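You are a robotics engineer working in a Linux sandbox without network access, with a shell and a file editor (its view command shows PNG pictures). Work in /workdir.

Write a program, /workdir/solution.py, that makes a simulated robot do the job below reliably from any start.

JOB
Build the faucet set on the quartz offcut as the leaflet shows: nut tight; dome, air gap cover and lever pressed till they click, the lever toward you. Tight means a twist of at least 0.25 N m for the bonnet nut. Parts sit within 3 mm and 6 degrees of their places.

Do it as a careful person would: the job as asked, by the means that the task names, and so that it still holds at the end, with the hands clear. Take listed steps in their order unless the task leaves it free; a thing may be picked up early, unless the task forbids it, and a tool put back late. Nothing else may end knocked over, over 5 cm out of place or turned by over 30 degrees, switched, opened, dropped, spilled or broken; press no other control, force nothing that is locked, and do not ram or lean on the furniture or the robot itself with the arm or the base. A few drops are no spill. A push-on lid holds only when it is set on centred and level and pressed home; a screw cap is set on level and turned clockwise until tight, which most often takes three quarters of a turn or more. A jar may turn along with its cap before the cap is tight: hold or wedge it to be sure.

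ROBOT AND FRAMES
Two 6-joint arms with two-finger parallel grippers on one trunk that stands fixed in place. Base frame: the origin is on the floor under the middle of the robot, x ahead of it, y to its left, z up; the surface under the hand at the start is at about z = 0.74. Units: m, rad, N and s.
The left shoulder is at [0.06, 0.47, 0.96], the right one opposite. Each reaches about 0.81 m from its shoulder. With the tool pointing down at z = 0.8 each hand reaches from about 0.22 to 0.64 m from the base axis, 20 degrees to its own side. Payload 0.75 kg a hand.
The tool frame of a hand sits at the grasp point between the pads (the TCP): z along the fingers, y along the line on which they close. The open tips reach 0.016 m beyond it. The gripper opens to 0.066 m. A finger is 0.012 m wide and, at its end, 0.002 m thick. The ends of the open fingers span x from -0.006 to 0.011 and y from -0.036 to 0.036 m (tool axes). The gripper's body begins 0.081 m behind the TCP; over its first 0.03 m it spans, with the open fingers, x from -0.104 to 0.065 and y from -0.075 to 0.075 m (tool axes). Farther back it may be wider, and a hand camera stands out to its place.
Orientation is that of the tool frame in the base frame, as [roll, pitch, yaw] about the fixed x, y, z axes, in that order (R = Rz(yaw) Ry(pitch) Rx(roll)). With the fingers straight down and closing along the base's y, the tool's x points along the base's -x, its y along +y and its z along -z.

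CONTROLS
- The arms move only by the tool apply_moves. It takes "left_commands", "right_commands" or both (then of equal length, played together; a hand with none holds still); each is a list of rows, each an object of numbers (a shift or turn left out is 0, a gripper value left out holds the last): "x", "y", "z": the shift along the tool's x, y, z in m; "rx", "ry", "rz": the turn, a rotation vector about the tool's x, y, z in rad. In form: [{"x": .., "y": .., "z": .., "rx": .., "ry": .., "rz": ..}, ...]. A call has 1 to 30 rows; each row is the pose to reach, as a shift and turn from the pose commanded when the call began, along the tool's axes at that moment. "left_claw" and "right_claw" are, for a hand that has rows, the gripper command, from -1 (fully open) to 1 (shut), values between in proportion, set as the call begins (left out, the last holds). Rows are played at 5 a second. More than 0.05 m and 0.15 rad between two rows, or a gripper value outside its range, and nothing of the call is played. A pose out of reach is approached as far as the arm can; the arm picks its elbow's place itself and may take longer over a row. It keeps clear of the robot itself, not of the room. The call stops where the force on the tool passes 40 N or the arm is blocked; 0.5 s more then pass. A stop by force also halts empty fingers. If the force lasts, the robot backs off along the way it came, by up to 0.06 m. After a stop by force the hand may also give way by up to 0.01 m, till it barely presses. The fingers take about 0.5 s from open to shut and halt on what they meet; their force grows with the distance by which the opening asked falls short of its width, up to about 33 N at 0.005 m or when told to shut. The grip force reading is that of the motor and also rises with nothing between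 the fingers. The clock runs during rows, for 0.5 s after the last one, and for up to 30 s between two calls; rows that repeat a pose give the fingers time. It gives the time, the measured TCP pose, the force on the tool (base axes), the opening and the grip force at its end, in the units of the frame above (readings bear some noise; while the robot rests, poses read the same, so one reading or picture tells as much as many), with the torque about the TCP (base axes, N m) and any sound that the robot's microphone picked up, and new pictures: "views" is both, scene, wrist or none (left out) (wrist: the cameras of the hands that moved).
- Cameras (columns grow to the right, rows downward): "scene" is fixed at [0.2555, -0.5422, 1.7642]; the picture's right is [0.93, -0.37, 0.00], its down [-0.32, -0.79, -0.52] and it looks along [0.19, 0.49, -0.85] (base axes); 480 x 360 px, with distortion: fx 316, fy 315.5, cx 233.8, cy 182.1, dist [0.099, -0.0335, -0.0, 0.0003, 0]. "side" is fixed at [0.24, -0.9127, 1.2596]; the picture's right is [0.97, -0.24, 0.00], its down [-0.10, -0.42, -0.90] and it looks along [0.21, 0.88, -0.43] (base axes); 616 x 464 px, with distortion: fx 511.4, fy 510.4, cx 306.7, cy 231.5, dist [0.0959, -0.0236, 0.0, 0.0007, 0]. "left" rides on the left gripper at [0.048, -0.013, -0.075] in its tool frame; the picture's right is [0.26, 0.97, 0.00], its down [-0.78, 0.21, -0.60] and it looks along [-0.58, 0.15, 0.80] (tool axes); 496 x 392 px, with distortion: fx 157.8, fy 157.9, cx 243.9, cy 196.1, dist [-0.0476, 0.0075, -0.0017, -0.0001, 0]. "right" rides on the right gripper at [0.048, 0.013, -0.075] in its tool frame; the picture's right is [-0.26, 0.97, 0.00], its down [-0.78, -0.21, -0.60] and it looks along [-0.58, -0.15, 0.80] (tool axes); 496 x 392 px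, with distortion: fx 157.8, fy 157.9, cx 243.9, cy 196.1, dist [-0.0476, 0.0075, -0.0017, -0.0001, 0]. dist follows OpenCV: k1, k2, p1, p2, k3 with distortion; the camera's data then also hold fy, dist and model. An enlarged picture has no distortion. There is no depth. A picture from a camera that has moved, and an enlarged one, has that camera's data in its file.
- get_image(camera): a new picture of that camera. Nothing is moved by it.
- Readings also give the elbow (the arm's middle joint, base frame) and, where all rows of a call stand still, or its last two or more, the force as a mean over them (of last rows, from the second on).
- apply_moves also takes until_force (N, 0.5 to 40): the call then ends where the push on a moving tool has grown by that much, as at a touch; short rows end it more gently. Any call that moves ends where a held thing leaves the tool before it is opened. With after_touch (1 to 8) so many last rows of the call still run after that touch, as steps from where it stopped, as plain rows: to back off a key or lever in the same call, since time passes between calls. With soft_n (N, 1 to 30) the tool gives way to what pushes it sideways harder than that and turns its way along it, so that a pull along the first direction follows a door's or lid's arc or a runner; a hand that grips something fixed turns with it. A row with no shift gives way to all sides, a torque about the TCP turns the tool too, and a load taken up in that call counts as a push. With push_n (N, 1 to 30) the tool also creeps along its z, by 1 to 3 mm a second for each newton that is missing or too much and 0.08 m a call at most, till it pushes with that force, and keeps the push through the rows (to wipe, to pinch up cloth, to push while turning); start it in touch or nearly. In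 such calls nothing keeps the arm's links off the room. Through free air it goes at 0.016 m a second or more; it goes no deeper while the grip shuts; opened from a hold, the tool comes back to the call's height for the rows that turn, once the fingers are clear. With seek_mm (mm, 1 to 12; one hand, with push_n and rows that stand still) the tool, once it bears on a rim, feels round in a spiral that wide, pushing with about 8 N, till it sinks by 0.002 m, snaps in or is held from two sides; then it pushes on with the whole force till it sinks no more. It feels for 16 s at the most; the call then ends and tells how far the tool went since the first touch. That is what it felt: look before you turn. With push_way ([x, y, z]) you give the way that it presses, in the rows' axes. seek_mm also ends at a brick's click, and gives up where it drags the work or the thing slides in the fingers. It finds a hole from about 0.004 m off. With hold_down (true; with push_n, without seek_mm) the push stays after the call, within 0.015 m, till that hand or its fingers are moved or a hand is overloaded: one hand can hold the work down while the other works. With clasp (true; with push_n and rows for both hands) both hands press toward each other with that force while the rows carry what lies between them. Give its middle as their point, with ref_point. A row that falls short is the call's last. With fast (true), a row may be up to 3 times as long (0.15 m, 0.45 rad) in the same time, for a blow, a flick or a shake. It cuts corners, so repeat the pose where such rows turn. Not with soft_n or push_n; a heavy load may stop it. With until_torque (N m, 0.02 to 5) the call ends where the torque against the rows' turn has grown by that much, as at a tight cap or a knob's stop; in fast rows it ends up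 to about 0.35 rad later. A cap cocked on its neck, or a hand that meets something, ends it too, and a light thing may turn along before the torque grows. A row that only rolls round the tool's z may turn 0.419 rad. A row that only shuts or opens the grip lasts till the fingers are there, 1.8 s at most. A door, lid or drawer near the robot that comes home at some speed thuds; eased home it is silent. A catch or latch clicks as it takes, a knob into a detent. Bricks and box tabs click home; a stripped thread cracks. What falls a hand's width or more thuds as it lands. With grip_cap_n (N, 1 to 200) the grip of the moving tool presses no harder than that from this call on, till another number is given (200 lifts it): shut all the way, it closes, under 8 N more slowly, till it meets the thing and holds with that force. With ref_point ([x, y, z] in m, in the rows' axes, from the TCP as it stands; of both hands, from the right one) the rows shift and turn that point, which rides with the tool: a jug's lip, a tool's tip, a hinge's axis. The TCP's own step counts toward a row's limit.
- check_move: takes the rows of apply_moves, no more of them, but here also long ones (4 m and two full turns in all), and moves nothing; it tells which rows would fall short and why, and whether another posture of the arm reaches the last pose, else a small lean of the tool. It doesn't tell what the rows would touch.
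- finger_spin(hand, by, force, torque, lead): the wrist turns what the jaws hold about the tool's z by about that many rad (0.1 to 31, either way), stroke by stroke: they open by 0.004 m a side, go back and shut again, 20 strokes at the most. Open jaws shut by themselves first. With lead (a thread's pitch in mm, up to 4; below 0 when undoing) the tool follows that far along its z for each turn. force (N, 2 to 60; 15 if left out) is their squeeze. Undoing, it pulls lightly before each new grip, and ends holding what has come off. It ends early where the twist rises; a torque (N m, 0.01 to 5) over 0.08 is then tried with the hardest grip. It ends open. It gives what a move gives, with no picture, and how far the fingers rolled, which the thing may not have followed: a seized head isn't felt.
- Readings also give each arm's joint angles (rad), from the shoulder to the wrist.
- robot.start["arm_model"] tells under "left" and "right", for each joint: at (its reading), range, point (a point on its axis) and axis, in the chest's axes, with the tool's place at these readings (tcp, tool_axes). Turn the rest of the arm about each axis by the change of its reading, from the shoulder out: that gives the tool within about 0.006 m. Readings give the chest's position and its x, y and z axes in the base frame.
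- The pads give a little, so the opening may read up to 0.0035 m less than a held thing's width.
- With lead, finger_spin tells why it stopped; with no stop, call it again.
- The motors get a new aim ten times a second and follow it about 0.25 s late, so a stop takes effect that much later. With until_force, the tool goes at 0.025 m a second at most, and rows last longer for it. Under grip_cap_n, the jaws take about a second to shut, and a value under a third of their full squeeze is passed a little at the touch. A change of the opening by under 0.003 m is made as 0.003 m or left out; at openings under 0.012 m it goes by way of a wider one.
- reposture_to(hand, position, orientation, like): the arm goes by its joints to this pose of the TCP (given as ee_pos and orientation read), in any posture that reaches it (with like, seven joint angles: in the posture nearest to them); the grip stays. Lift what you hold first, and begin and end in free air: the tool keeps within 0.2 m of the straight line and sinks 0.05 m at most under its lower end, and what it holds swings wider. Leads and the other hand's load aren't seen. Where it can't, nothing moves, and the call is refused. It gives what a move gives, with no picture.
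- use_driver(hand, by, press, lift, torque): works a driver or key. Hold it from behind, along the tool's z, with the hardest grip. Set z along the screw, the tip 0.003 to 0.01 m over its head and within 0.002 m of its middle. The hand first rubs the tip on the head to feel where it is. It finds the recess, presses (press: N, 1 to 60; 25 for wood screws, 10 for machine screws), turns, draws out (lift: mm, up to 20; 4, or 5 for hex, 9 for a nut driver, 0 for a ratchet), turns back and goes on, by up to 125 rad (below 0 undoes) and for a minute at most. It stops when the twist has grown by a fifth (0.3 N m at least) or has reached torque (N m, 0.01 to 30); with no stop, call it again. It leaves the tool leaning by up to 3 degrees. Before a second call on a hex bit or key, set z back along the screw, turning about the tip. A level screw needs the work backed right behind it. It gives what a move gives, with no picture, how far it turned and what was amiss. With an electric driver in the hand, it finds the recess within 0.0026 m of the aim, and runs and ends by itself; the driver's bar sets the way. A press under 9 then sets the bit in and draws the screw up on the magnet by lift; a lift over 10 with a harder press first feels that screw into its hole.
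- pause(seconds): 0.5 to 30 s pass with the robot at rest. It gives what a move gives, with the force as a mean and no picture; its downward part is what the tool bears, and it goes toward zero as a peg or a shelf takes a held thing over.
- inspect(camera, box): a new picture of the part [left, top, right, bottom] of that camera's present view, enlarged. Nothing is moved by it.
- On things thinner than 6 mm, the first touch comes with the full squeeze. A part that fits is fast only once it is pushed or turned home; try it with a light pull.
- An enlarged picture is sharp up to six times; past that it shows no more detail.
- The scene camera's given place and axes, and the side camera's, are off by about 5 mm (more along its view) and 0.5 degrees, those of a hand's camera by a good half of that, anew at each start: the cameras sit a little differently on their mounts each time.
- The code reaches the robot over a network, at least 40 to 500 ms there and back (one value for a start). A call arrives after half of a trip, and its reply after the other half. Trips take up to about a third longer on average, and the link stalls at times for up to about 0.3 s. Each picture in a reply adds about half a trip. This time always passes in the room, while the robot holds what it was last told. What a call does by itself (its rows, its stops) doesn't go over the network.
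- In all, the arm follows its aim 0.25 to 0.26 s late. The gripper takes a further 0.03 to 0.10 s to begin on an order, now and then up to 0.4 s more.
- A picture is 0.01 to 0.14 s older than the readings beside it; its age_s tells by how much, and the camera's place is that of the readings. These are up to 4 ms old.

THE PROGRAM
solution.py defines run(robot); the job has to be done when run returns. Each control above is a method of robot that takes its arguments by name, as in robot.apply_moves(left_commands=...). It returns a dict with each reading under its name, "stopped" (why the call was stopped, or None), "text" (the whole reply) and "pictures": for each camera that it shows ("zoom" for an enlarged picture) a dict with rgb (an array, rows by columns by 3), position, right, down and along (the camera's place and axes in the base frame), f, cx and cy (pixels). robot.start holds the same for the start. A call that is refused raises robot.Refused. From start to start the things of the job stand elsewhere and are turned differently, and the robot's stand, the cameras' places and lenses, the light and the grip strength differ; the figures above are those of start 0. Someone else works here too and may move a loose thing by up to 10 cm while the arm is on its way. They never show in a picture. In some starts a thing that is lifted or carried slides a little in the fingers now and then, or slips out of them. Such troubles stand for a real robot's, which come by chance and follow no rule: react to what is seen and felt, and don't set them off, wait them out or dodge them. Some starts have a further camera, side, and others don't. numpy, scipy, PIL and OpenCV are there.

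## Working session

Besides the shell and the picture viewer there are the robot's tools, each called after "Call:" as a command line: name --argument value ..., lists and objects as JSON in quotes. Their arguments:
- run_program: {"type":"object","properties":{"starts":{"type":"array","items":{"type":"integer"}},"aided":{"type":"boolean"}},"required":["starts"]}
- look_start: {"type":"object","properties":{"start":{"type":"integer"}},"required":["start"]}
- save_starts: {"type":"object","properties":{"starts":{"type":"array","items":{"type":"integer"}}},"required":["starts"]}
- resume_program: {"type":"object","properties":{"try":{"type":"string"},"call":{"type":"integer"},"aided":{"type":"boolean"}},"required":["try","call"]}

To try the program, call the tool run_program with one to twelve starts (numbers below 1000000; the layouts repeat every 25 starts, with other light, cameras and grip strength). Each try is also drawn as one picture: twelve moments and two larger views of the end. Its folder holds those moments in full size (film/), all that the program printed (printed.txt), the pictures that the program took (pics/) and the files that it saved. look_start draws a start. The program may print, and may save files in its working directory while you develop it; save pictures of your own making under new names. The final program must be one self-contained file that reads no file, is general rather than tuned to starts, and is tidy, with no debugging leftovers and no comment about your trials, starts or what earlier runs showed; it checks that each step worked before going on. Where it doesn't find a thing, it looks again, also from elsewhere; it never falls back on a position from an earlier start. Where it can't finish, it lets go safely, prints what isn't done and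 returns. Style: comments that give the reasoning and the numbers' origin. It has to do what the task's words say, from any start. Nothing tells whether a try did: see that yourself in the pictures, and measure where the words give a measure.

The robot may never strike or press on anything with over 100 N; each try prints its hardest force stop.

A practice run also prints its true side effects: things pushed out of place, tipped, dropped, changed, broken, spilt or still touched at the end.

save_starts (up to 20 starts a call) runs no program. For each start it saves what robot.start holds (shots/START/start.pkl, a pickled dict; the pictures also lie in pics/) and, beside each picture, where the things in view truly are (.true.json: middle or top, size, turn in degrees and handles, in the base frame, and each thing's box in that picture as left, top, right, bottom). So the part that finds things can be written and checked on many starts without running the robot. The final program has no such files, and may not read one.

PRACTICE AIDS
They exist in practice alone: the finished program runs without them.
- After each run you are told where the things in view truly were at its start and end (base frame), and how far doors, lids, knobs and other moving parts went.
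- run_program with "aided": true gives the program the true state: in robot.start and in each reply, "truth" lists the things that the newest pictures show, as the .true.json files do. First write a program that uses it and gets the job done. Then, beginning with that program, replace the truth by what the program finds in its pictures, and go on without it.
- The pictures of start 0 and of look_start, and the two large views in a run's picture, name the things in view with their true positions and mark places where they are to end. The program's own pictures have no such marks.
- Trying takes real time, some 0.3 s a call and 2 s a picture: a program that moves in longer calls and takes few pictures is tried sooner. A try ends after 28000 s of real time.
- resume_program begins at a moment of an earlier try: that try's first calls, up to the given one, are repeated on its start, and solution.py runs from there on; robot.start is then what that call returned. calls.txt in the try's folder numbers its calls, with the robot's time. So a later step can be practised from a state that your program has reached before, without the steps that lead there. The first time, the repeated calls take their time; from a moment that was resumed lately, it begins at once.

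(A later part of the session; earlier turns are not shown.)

```bash
cd /workdir; cat src/d_vision.py; cat mk.py; cat dev.py; cat t13.py
```

```text
# ----------------------------------------------------------------------------
# Pictures, and fitting a solid's edges to them
# ----------------------------------------------------------------------------

SLOPE_UNIT = np.float32(1e-4)      # slopes of brightness are kept as 16-bit multiples of this


def sample(image, pixels):
    """The image's values at pixels (..., 2), interpolated."""
    flat = pixels.reshape(-1, 2).astype(np.float32)
    padded = np.vstack([flat, np.zeros((-len(flat) % 512 or 512, 2), np.float32)]).reshape(-1, 512, 2)
    values = cv2.remap(image, padded, None, cv2.INTER_LINEAR, borderMode=cv2.BORDER_REPLICATE)
    return values.reshape(-1, *image.shape[2:])[:len(flat)].reshape(pixels.shape[:-1] + image.shape[2:])


def ramp(x, low, high):
    return np.clip((x - low) / (high - low), 0, 1)


def mirrors_wood(normals, rays):
    """Where chrome shows the table or the furniture; elsewhere it shows the grey room."""
    return rays[..., 2] - 2 * np.sum(rays * normals, -1) * normals[..., 2] < 0.35


class Camera:
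    """An undistorted camera. Its pose has x to the right, y down and z along
    the view; `scene` lists what may hide other things."""

    def __init__(self, T, f, centre, size):
        self.T, self.f, self.centre, self.size, self.scene = T, f, np.array(centre), np.array(size), []

    @property
    def eye(self):
        return self.T[:3, 3]

    def project(self, points):
        local = (points - self.eye) @ self.T[:3, :3]
        return self.centre + self.f * local[..., :2] / np.maximum(local[..., 2:], 1e-4)

    def rays(self, pixels):
        flat = (pixels - self.centre) / self.f
        return np.concatenate([flat, np.ones_like(flat[..., :1])], -1) @ self.T[:3, :3].T

    def at_height(self, pixels, z):
        """The points at the height z that show at these pixels."""
        rays = self.rays(pixels)
        return self.eye + rays * ((z - self.eye[2]) / np.minimum(rays[..., 2], -0.05))[..., None]

    def inside(self, pixels, border=2):
        return np.all((pixels > border) & (pixels < self.size - 1 - border), -1)

    def seen(self, shape, T, points, outward):
        # Lifted off their own surface, so that this can't hide them.
        lifted = points + 0.2 * MM * outward + 0.5 * MM * unit(self.eye - points)
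        return unhidden(self.eye, lifted, [(shape, T)] + self.scene)

    def contour(self, shape, T, limit=500):
        """The shape's visible edges: points, pixels, unit normals in the
        picture (outward on the outline), weights and rows in shape.edges."""
        E = shape.edges
        to_eye = (self.eye - T[:3, 3]) @ T[:3, :3] - E[:, :3]
        front_a, front_b = (np.einsum("ij,ij->i", to_eye, E[:, k:k + 3]) > 0 for k in (6, 9))
        weight = np.where(front_a != front_b, np.maximum(E[:, 12], 0.7), E[:, 12] * front_a)
        rows = np.flatnonzero(weight > 0)
        rows = rows[self.inside(self.project(apply(T, E[rows, :3])))]
        rows = rows[::1 + len(rows) // (2 * limit)]
        outward = unit(E[rows, 6:9] + E[rows, 9:12]) @ T[:3, :3].T
        points = apply(T, E[rows, :3])
        clear = self.seen(shape, T, points, outward)
        rows, points, outward = rows[clear], points[clear], outward[clear]
        pixels = self.project(points)
        along = unit(self.project(points + 1e-4 * E[rows, 3:6] @ T[:3, :3].T) - pixels)
        normals = along[:, ::-1] * [1, -1]
        flipped = np.einsum("ij,ij->i", normals, self.project(points + 1e-4 * outward) - pixels) < 0
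        return points, pixels, np.where(flipped[:, None], -normals, normals), weight[rows], rows

    def surface(self, shape, T):
        """The visible rows of shape.skin, placed at T, and the area that each shows the camera."""
        skin = transformed(shape.skin, T)
        facing = np.einsum("ij,ij->i", unit(self.eye - skin[:, :3]), skin[:, 3:6])
        rows = np.flatnonzero((facing > 0.15) & self.inside(self.project(skin[:, :3])))
        rows = rows[self.seen(shape, T, skin[rows, :3], skin[rows, 3:6])]
        return rows, skin[rows], facing[rows] * skin[rows, 6]


class Picture(Camera):
    """An enlarged (hence undistorted) picture."""

    def __init__(self, data):
        axes = Rotation.from_matrix(np.column_stack([data["right"], data["down"], data["along"]])).as_matrix()
        super().__init__(pose(data["position"], axes), data["f"], (data["cx"], data["cy"]), data["rgb"].shape[1::-1])
        self.rgb = data["rgb"]
        # Ratios make contrast independent of the exposure. Shadows change only
        # the first of the three tones, so the two colour tones count for more.
        smooth = cv2.GaussianBlur(data["rgb"].astype(np.float32), (0, 0), 1.1) + 12
        mix = np.float32([[1 / 3, 1 / 3, 1 / 3], [1, 0, -1], [-0.5, 1, -0.5]])
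        level = cv2.GaussianBlur(smooth, (0, 0), 5)
        self.slopes = [np.int16(cv2.Sobel(smooth, cv2.CV_32F, i, 1 - i, scale=1 / 8) / level @ mix.T * [1, 1.5, 1.5] / SLOPE_UNIT)
                       for i in (1, 0)]
        # Colours are taken relative to the wood, which cancels the camera's cast.
        # From there grey lies at -0.28 in warmth, brass at 0.55 and blue at -1.1.
        tones = np.log(smooth) @ mix.T
        wood = tones[(tones[..., 0] > 4) & (tones[..., 1] > 0.14) & (tones[..., 1] < 0.6)]
        light, warm, green = np.moveaxis(tones - np.float32(np.median(wood, 0) if len(wood) > 2000 else [0, 0.3, 0.06]), -1, 0)
        grey = ramp(-warm, 0.08, 0.2) * ramp(warm, -0.7, -0.5) * ramp(np.abs(green + 0.04), 0.14, 0.08)
        # White plastic is brighter than the wood beside it, in the same shade; chrome only where it glints.
        wooden = ramp(np.abs(warm), 0.15, 0.08) + 1e-3
        white = grey * ramp(light - cv2.blur(light * wooden, (31, 31)) / cv2.blur(wooden, (31, 31)), 0, 0.15)
        self.colours = np.array([grey - 0.3 * white, 0.4 * grey + 0.6 * white,
                                 ramp(warm, 0.22, 0.36) * ramp(green, 0.05, 0.1),
                                 ramp(-warm, 0.5, 0.7) * ramp(green, -0.26, -0.18),
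                                 ramp(-green, 0.15, 0.3) * ramp(warm, -0.35, -0.1), ramp(-light, 0.6, 1)], np.float16)
        self.free = np.ones(light.shape, bool)

    @cached_property
    def layers(self):
        """For edges square to each of 8 directions, how much more of one each pixel shows than those round it."""
        dx, dy = (slope * SLOPE_UNIT for slope in self.slopes)
        slopes = [norm(dx * np.cos(a) + dy * np.sin(a)) for a in np.arange(8, dtype=np.float32) * np.pi / 8]
        strengths = [np.maximum(across - slopes[k - 4], 0) / (across + 0.02) for k, across in enumerate(slopes)]
        layers = np.array([cv2.GaussianBlur(s, (0, 0), 1.3) - cv2.blur(s, (25, 25)) for s in strengths], np.float16)
        return np.pad(layers[:, 1:-1, 1:-1], ((0, 0), (1, 1), (1, 1)))

    def claim(self, scene):
        """Sets aside the pixels that known things cover, so that nothing else is seen in them."""
        coarse = np.stack(np.meshgrid(*(np.arange(0.5, n, 2) for n in self.size)), -1)
        free = unhidden(self.eye, self.eye + 2 * self.rays(coarse.reshape(-1, 2)), scene).reshape(coarse.shape[:2])
        self.free &= cv2.resize(cv2.erode(free.astype(np.uint8), None), tuple(self.size.tolist())) > 0
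        self.colours *= self.free

    def colouring(self, shape, T):
        """The visible area of each colour, and how much of it shows that colour."""
        rows, skin, facing = self.surface(shape, T)
        facing[shape.chrome[rows] & mirrors_wood(skin[:, 3:6], unit(skin[:, :3] - self.eye))] = 0
        u, v = self.project(skin[:, :3]).round().astype(int).T
        found = self.colours[shape.colours[rows], v, u]
        return np.array([np.bincount(shape.colours[rows], weights, DARK + 1) for weights in (facing, facing * found)], float)

    def edges_across(self, pixels, normals, reach):
        """Along each normal, the offsets of the edges that run square to it,
        and their strengths from 0 to 1."""
        offsets = np.arange(-reach - 1, reach + 2)
        at = pixels[:, None] + offsets[:, None] * normals[:, None]
        dx, dy = (sample(slope, at) * SLOPE_UNIT for slope in self.slopes)
        nx, ny = normals[:, 0, None, None], normals[:, 1, None, None]
        across, along = norm(dx * nx + dy * ny), norm(dy * nx - dx * ny)
        before, here, after = across[:, :-2], across[:, 1:-1], across[:, 2:]
        peak = (here >= before) & (here > after) & self.inside(at[:, 1:-1], 1)
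        # Grain gives about 0.005 a pixel, chrome's side against the board 0.02.
        square = np.maximum(here - 2 * along[:, 1:-1], 0)
        strength = peak * square / (here + 0.02)
        fraction = 0.5 * (before - after) / np.minimum(before - 2 * here + after, -1e-9)
        keep = np.argsort(-strength, 1)[:, :6]
        return (np.take_along_axis(offsets[1:-1] + np.clip(fraction, -0.5, 0.5), keep, 1),
                np.take_along_axis(strength, keep, 1))

    def motion(self, points, normals, pivot):
        """Pixels along the normals for a small shift and turn about the pivot."""
        local = (points - self.eye) @ self.T[:3, :3]
        g = np.column_stack([normals, -np.einsum("ij,ij->i", normals, local[:, :2]) / local[:, 2]])
        g = (g * self.f / local[:, 2:]) @ self.T[:3, :3].T
        return np.hstack([g, np.cross(points - pivot, g)])

    def support(self, shape, T, width=1.5):
        """How much of the shape's contour lies on edges (0 to 1), and how many
        samples of it are in sight."""
        _, pixels, normals, weight, _ = self.contour(shape, T)
        if len(pixels) < 8:
            return 0.0, len(pixels)
        offsets, strength = self.edges_across(pixels, normals, int(3 * width))
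        found = (strength * np.exp(-0.5 * (offsets / width) ** 2)).max(1)
        return float(found @ weight / weight.sum()), len(pixels)

    def evidence(self, shape, T, shifts):
        """How much speaks for the shape being at T, moved by each of the shifts:
        about 1 for every 80 pixels of contour that lie on a plain edge."""
        points, pixels, normals, weight, _ = self.contour(shape, T, 120)
        # An edge counts once, however many rims of a part seen edge-on crowd onto it.
        apart = pixels[:, None] - pixels
        nearness = (apart ** 2).sum(-1) / 8 ** 2 + (apart * normals).sum(-1) ** 2 / 2 ** 2
        weight = weight / (np.exp(-0.5 * nearness) * (normals @ normals.T) ** 2).sum(1)
        local, shifts = (np.float32(x @ self.T[:3, :3]).T for x in (points - self.eye, shifts))
        x, y, z = local[:, None] + shifts[..., None]
        # What leaves the picture meets its rim, where the layers are empty.
        u, v = (np.clip(w / z * np.float32(self.f) + np.float32(middle + 0.5), 0, size - 1).astype(np.int32)
                for w, middle, size in zip((x, y), self.centre, self.size))
        return self.layers[np.round(bearing(normals) / np.pi * 8).astype(int) % 8, v, u] @ weight

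    def align(self, shape, T, reach):
        """T, shifted across the view by up to so many pixels to put its contour on edges."""
        _, pixels, normals, weight, _ = self.contour(shape, T, 150)
        if not len(pixels):
            return T
        shifts = np.mgrid[-reach:reach + 1:2, -reach:reach + 1:2].reshape(2, -1).T
        at = pixels + shifts[:, None]
        dx, dy = (sample(cv2.GaussianBlur(slope, (0, 0), 1.5), at) * SLOPE_UNIT for slope in self.slopes)
        nx, ny = normals[:, :1], normals[:, 1:]
        across, along = norm(dx * nx + dy * ny), norm(dy * nx - dx * ny)
        best = shifts[np.argmax(((across - along) / (across + along + 0.015) * self.inside(at)) @ weight)]
        return moved(T, self.T[:3, :2] @ best * ((apply(T, shape.middle) - self.eye) @ self.T[:3, 2]) / self.f)


def doubt(shift, turn):
    """Information matrix for standard deviations (a number or one an axis)."""
    return np.diag(1 / np.r_[np.broadcast_to(shift, 3), np.broadcast_to(turn, 3)] ** 2)


def doubt_about(frame, T, shift, turn):
    """Like doubt, for the pose T, but with shifts and turns taken in another frame."""
    lever = np.eye(6)
    lever[:3, 3:] = np.cross(np.eye(3), frame[:3, 3] - T[:3, 3]).T
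    lever = np.kron(np.eye(2), frame[:3, :3].T) @ lever
    return lever.T @ doubt(shift, turn) @ lever


def fit(pictures, shape, T, prior, widths=(8, 4, 2, 1.2), expected=None):
    """Moves the pose T till the shape's contours lie on the pictures' edges.

    Each contour point is drawn to the edges near it, within a width (pixels)
    that shrinks round by round; the prior ties the pose to the expected one.
    Returns the pose and its information matrix.
    """
    expected = T if expected is None else expected
    information = prior
    for width in widths:
        parts = []
        for picture in pictures:
            points, pixels, normals, weight, _ = picture.contour(shape, T)
            if len(points):
                # Neighbouring samples share their errors: a picture counts as 60 of them.
                parts.append((picture.motion(points, normals, T[:3, 3]), weight * min(1, 60 / weight.sum()),
                              *picture.edges_across(pixels, normals, int(2.5 * width) + 2)))
        if not parts:
            break
        J, weight, offsets, strength = (np.concatenate(column) for column in zip(*parts))
        away, step = difference(T, expected), np.zeros(6)
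        for w in np.linspace(width, max(0.55 * width, 1.0), 6):
            pull = strength ** 2 * np.exp(-0.5 * ((offsets - (J @ step)[:, None]) / w) ** 2)
            total = pull.sum(1)
            trust = weight * total / (total + 0.12) / (0.5 * w) ** 2
            information = prior + J.T @ (trust[:, None] * J)
            step = np.linalg.solve(information, J.T @ (trust * (pull * offsets).sum(1) / (total + 1e-9)) - prior @ away)
        T = moved(T, step[:3], step[3:])
    return T, information


def fanned(unit_turn, reach, count):
    """Turns either way as far as the reach: fine below the unit, ever coarser beyond."""
    return unit_turn * np.sinh(np.linspace(-1, 1, count) * np.arcsinh(reach / unit_turn))


def hunt(pictures, shape, expected, prior, poses, reaches, axes=np.eye(3), loyalty=0.5):
    """The pose that pictures bear out best, and the evidence for it.

    Each of the poses is tried with all shifts up to the reaches along the
    axes, and the best few tries are fitted. Straying from the expected pose
    costs only a logarithm, times the loyalty: things are mostly where they
    were, but what has slipped may have gone far.
    """
    def square(deviations):
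        return np.sum(deviations @ prior * deviations, -1)

    def evidence(poses, shifts):
        return np.array([sum(picture.evidence(shape, T, shifts) for picture in pictures) for T in poses])

    rates = np.vstack([picture.motion(*picture.contour(shape, expected)[:3:2], 0)[:, :3] @ axes for picture in pictures])
    if not len(rates):
        return expected, 0.0
    # From one shift to the next the contour moves by 2 pixels.
    counts = 1 + 2 * np.ceil(np.sqrt((rates ** 2).mean(0)) * reaches / 2).astype(int)
    shifts = np.stack(np.meshgrid(*map(np.linspace, -np.array(reaches), reaches, counts)), -1).reshape(-1, 3) @ axes.T
    deviations = np.array([difference(T, expected) for T in poses])[:, None] + np.pad(shifts, ((0, 0), (0, 3)))
    scores = evidence(poses, shifts) - loyalty * np.log1p(square(deviations))
    fits = [fit(pictures, shape, expected, prior, (10, 6, 4, 2, 1.2))[0]]
    for _ in range(4):
        i, j = np.unravel_index(scores.argmax(), scores.shape)
        scores[square(deviations - deviations[i, j]) < 3 ** 2] = -np.inf
        fits.append(fit(pictures, shape, moved(poses[i], shifts[j]), prior, (3, 2, 1.2))[0])
    found = evidence(fits, np.zeros((1, 3)))[:, 0]
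    best = np.argmax(found - loyalty * np.log1p(square(np.array([difference(T, expected) for T in fits]))))
    return fits[best], found[best]
import sys,glob,re
s=''.join(open(f).read() for f in sorted(glob.glob('/workdir/src/*.py')))
if len(sys.argv)==1:
    s=re.sub(r'(?m)^ *(for picture in pictures: |if aside: )?note\(.*\n','',s)
    assert 'note(' not in s and 'truth(' not in s
for f in sys.argv[1:]: s+='\n\n'+open(f).read()
compile(s,'solution.py','exec')
open('/workdir/solution.py','w').write(s); print(len(s.splitlines()),'lines')
import glob,pickle,sys,time,json
for _f in sorted(glob.glob('/workdir/src/*.py')):
    exec(compile(open(_f).read(),_f,'exec'))
from mont import mont
SHAPES = {id(v): k for k, v in list(globals().items()) if isinstance(v, Shape)}
VERB=[0]
def note(tag,picture=None,items=(),**v):
    if VERB[0]: print(tag,v)
np.set_printoptions(precision=3,suppress=True,linewidth=200)
def draw(pic,items,scale=2,text='',im=None,crop=None):
    im=cv2.resize(cv2.cvtColor(pic.rgb,cv2.COLOR_RGB2BGR),None,fx=scale,fy=scale,interpolation=cv2.INTER_CUBIC)
    cols=[(0,0,255),(0,255,0),(255,0,255),(255,255,0),(0,160,255),(255,0,0)]
    for k,(sh,T) in enumerate(items):
        _,px,nr,w,_=pic.contour(sh,T,limit=3000)
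        for u in (px+0.5)*scale-0.5: cv2.circle(im,(int(u[0]*8),int(u[1]*8)),6,cols[k%6],-1,cv2.LINE_AA,3)
    if text: cv2.putText(im,text,(3,14),0,0.5,(0,255,255),1)
    return im
def load(run):
    L=pickle.load(open(f'/workdir/runs/{run}/log.pkl','rb')); out=[]
    for d in L:
        p=Picture(d); p.d=d; out.append(p)
    return out
def grid(pic,O,U,V,ur,vr,ppm=8,text=''):
    """picture resampled on the plane O+uU+vV (mm), with a grid"""
    u=np.arange(ur[0],ur[1],1/ppm); v=np.arange(vr[1],vr[0],-1/ppm)
    P=O+MM*(u[None,:,None]*U+v[:,None,None]*V)
    im=cv2.remap(cv2.cvtColor(pic.rgb,cv2.COLOR_RGB2BGR),pic.project(P).astype(np.float32),None,cv2.INTER_CUBIC); o=im.copy()
    for a in range(int(np.ceil(ur[0]/5))*5,int(ur[1]),5):
        x=int(round((a-ur[0])*ppm)); cv2.line(o,(x,0),(x,im.shape[0]),(0,0,255) if a%10==0 else (255,128,0),1)
    for a in range(int(np.ceil(vr[0]/5))*5,int(vr[1]),5):
        y=int(round((vr[1]-a)*ppm)); cv2.line(o,(0,y),(im.shape[1],y),(0,0,255) if a%10==0 else (255,128,0),1)
    im=cv2.addWeighted(im,0.7,o,0.3,0)
    for a in range(int(np.ceil(ur[0]/10))*10,int(ur[1]),10): cv2.putText(im,str(a),(int((a-ur[0])*ppm)+1,im.shape[0]-3),0,0.35,(0,255,255),1)
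    for a in range(int(np.ceil(vr[0]/10))*10,int(vr[1]),10): cv2.putText(im,str(a),(1,int((vr[1]-a)*ppm)-1),0,0.35,(0,255,255),1)
    cv2.putText(im,text,(30,12),0,0.45,(0,255,255),1)
    return im
from scipy.spatial import cKDTree
def coarse(pic,sh,T,reach=30,step=2):
    """shift across the view that puts the contour on edges"""
    _,px,nr,w,_=pic.contour(sh,T,limit=150)
    g=np.mgrid[-reach:reach+1:step,-reach:reach+1:step].reshape(2,-1).T
    dx=cv2.GaussianBlur(pic.dx,(0,0),1.5); dy=cv2.GaussianBlur(pic.dy,(0,0),1.5)
    at=px[None]+g[:,None]; a=sample(dx,at); b=sample(dy,at)
    nx,ny=nr[None,:,0,None],nr[None,:,1,None]
    ac=norm(a*nx+b*ny); al=norm(b*nx-a*ny)
    s=((ac-al)/(ac+al+0.015)*pic.inside(at))@w
    d=g[s.argmax()]; c=apply(T,sh.middle); z=(c-pic.eye)@pic.T[:3,2]
    return moved(T,pic.T[:3,:2]@d*z/pic.f)
def shapefit(build,P,free,obs,widths=(4,3,2,1.5,1.2),sig=1.0):
    """obs: list of [pic,T,prior,T0]"""
    P=dict(P)
    for width in widths:
        sh=build(P); pert=[]
        for k in free:
            Q=dict(P); Q[k]+=0.002; s2=build(Q)
            i=cKDTree(np.c_[s2.edges[:,:3],1e-3*(s2.edges[:,6:9]+s2.edges[:,9:12])]).query(np.c_[sh.edges[:,:3],1e-3*(sh.edges[:,6:9]+sh.edges[:,9:12])])[1]
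            d=(s2.edges[i,:3]-sh.edges[:,:3])/0.002; d[norm(d)>0.01]=0; pert.append(d)
        n=len(obs); m=len(free); rowsJ=[];W=[];O=[];S=[]
        H0=np.zeros((6*n+m,)*2); g0=np.zeros(6*n+m)
        for a,(pic,T,prior,T0) in enumerate(obs):
            pts,px,nr,w,rows=pic.contour(sh,T,limit=1000)
            J=np.zeros((len(pts),6*n+m)); Jp=pic.motion(pts,nr,T[:3,3]); J[:,6*a:6*a+6]=Jp
            for b,d in enumerate(pert): J[:,6*n+b]=np.sum(Jp[:,:3]*(d[rows]@T[:3,:3].T),1)
            o,s=pic.edges_across(px,nr,int(2.5*width)+2); rowsJ.append(J);W.append(w*min(1,150/w.sum()));O.append(o);S.append(s)
            H0[6*a:6*a+6,6*a:6*a+6]=prior; g0[6*a:6*a+6]=prior@difference(T,T0)
        H0[6*n:,6*n:]=np.eye(m)/sig**2
        J,W,O,S=map(np.concatenate,(rowsJ,W,O,S)); st=np.zeros(6*n+m)
        for w in np.linspace(width,max(1,0.6*width),6):
            pull=S**2*np.exp(-0.5*((O-(J@st)[:,None])/w)**2); tot=pull.sum(1); tr=W*tot/(tot+0.12)/(0.5*w)**2
            H=H0+J.T@(tr[:,None]*J); st=np.linalg.solve(H,J.T@(tr*(pull*O).sum(1)/(tot+1e-9))-g0)
        for a,o in enumerate(obs): o[1]=moved(o[1],st[6*a:6*a+3],st[6*a+3:6*a+6])
        for b,k in enumerate(free): P[k]+=st[6*n+b]
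    sd=np.sqrt(np.diag(np.linalg.inv(H))[6*n:])
    print(' '.join(f'{k}={P[k]:.2f}({s:.2f})' for k,s in zip(free,sd)))
    return P
def hough(obs,at,rr,zr,ppm=8,text='',occl=None):
    r=np.arange(rr[0],rr[1],1/ppm*2)+1e-3; z=np.arange(zr[1],zr[0],-1/ppm*2); acc=np.zeros((len(z),len(r)))
    t=np.arange(48)*2*np.pi/48; c=np.c_[np.cos(t),np.sin(t),0*t]; tg=np.c_[-np.sin(t),np.cos(t),0*t]
    for o in obs:
        pic,T=o[:2]
        P=(np.array(at)+r[None,:,None,None]*c+z[:,None,None,None]*Z)*MM
        u=pic.project(apply(T,P)); d=unit(pic.project(apply(T,P+1e-4*tg))-u)
        a=sample(pic.dx,u); b=sample(pic.dy,u); nx,ny=d[...,1,None],-d[...,0,None]
        ac=norm(a*nx+b*ny); al=norm(b*nx-a*ny); s=np.maximum(ac-2*al,0)/(ac+0.04)*pic.inside(u)
        acc+=s.mean(-1)*min(1,pic.f/norm(apply(T,np.array(at)*MM)-pic.eye)/3000)
    from scipy.ndimage import maximum_filter
    pk=np.argwhere((acc==maximum_filter(acc,5))&(acc>0.45*acc.max())); pk=sorted(pk,key=lambda i:-acc[tuple(i)])[:14]
    print(text,' '.join(f'({r[j]:.1f},{z[i]:.1f}:{acc[i,j]/acc.max():.2f})' for i,j in pk))
    im=cv2.resize((acc/acc.max()*255).astype(np.uint8),None,fx=2,fy=2); im=cv2.applyColorMap(im,cv2.COLORMAP_INFERNO)
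    for a in range(int(np.ceil(rr[0]/5))*5,int(rr[1]),5): cv2.putText(im,'|'+str(a),(int((a-rr[0])*ppm)-1,im.shape[0]-3),0,0.35,(0,255,0),1)
    for a in range(int(np.ceil(zr[0]/5))*5,int(zr[1]),5): cv2.putText(im,'_'+str(a),(1,int((zr[1]-a)*ppm)-1),0,0.35,(0,255,0),1)
    return im
def side_grid(pic,T,at,ur,vr,ppm=8,text='',axis=Z):
    """plane through the axis, facing the camera; v is true height for points in that plane"""
    O=apply(T,np.array(at)*MM); V=T[:3,:3]@axis; U=unit(np.cross(V,pic.eye-O))
    return grid(pic,O,U,V,ur,vr,ppm,text+f' el={90-angle_between(V,pic.eye-O)/DEG:.0f}')
def readT(p):
    r=p.d['read']; cam=p.d['cam']; return pose(r[cam+'_ee_pos'],Rotation.from_euler('xyz',r[cam+'_orientation']).as_matrix())
def pack(ims,out,W=1900):
    rows=[[]]
    for i in ims:
        if sum(j.shape[1]+4 for j in rows[-1])+i.shape[1]>W: rows.append([])
        rows[-1].append(i)
    H=sum(max(i.shape[0] for i in r)+4 for r in rows); o=np.zeros((H,max(sum(j.shape[1]+4 for j in r) for r in rows),3),np.uint8); y=0
    for r in rows:
        x=0
        for i in r: o[y:y+i.shape[0],x:x+i.shape[1]]=i; x+=i.shape[1]+4
        y+=max(i.shape[0] for i in r)+4
    cv2.imwrite(out,o)
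class FakeRobot:
    def __init__(s,n): s.start=pickle.load(open(f'/workdir/shots/{n}/start.pkl','rb'))
def things(n):
    T={}
    for f in glob.glob(f'/workdir/shots/{n}/pics/*.true.json'):
        for t in json.load(open(f))['things']: T[(t['name'],tuple(t['centre']))]=t
    return list(T.values())
def truthpose(part,t,S):
    """pose in the slab frame of an upright part from a truth entry"""
    R=spin(Z,(t['yaw']+90)*DEG); c=np.array(t['centre'])-S
    return pose(c-R@part.shape.middle,R)
NAMES={'base ring':'base ring','lower bearing ring':'bearing ring','upper bearing ring':'bearing ring','spout':'swivel spout','cartridge':'faucet cartridge','nut':'bonnet nut','dome':'dome cover','lever':'faucet lever','air gap cover':'air gap cover','soap pump':'soap pump'}
def unpickle(path):
    out=[]
    with open(path,'rb') as f:
        while True:
            try: out.append(pickle.load(f))
            except EOFError: return out
def shp(n): return globals()[n] if isinstance(n,str) else fingers(n[1])
def rdir(run): return sorted(glob.glob(f'/workdir/runs/{run}*'))[0]
def logs(run,idx=None):
    L=unpickle(rdir(run)+'/log.pkl'); out={}
    for k in (range(len(L)) if idx is None else idx):
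        d=L[k]; d['rgb']=cv2.imdecode(d['jpg'],1); p=Picture(d); p.q=d['q']; p.tag=d['tag']; p.scene=[(shp(n),T) for n,T in d['scene']]; p.items=[(shp(n),T) for n,T in d['items']]; out[k]=p
    return out
def slab_of(n):
    th=things(n%25); return np.array([t for t in th if t['name']=='quartz offcut'][0]['centre'])-[0,0,.0095]
RUNS=sorted(r.split('/')[-1] for r in glob.glob('/workdir/runs/014_*'))
def runstart(run): return int(run.split('start')[-1])
def truths(run):
    st=pickle.load(open(rdir(run)+'/cp_survey.pkl','rb'))['start']; th=st['truth']; S=slab_of(runstart(run)); out={}
    for name,tn in NAMES.items():
        c=sorted([t for t in th if t['name']==tn],key=lambda t:t['centre'][1]); t=dict(c[-1 if name.startswith('upper') else 0]); t['c']=np.array(t['centre'])-S; out[name]=t
    return out
from dev import *
import dev
LEGS=[]
def note(tag,picture=None,items=(),**v):
    if 'plan' in tag: LEGS.append(v['legs'])
dev.note=note
def fake(run,name):
    st=pickle.load(open(f'/workdir/runs/{run}/cp_{name}.pkl','rb')); r=FakeRobot(0); r.start=pickle.load(open(f'/workdir/runs/{run}/start.pkl','rb')); w=Hands(r)
    for a,d in zip(w.arms,st['arms']): a.__dict__.update(d)
    for p,d in zip(w.parts,st['parts']): p.__dict__.update(d)
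    w.leaflet=[(LEAFLET,T) for T in st['leaflet']]
    return w
if __name__=='__main__':
    w=fake('019_start163','done7'); p=w.parts[8]
    print('middle',p.middle*1000,'axis',p.T[:3,2],'leaf',w.leaflet[0][1][:3,3], 'shoulder',w.arms[1].base[:3,3]*1000)
    arm=w.arms[1]; cloud=w.cloud(p)
    R = pointing(*(g.ravel() for g in np.meshgrid(YAWS, np.arange(20,80,4)*DEG, np.arange(-90, 91, 15) * DEG)))
    for hold in p.bands+[band((0,0,10),Z,22.5),band((0,0,20),Z,22.5)]:
      askew=np.abs(R[:, :, 1] @ p.T[:3, :3] @ hold.axis)
      for pad in PAD,PINCH:
        tools=pose(apply(p.T,hold.centre)-R@pad,R)[askew<0.38]
        q=arm.joints(tools); hr=w.headroom(arm,tools,0.057)
        ok=np.flatnonzero((q[:,2]>0.5)&(hr>-0.7*MM)&(q[:,1]<1.25))
        print('band',hold.centre*1000,pad*1000,len(ok))
        for k in ok[np.argsort(q[ok,1])][:4]: print('    ',q[k].round(2),'tilt',round(np.arccos(-tools[k,2,2])/DEG),'hr',round(hr[k]*1000,1),'room',round(w.room(arm,tools[k],cloud,0.057,0.01)*1000,1),awkwardness(q[k]),awkwardness(arm.joints(raised(tools[k],0.03))))
    print(len(w.makeshifts(p)), w.plan(p), LEGS)
```

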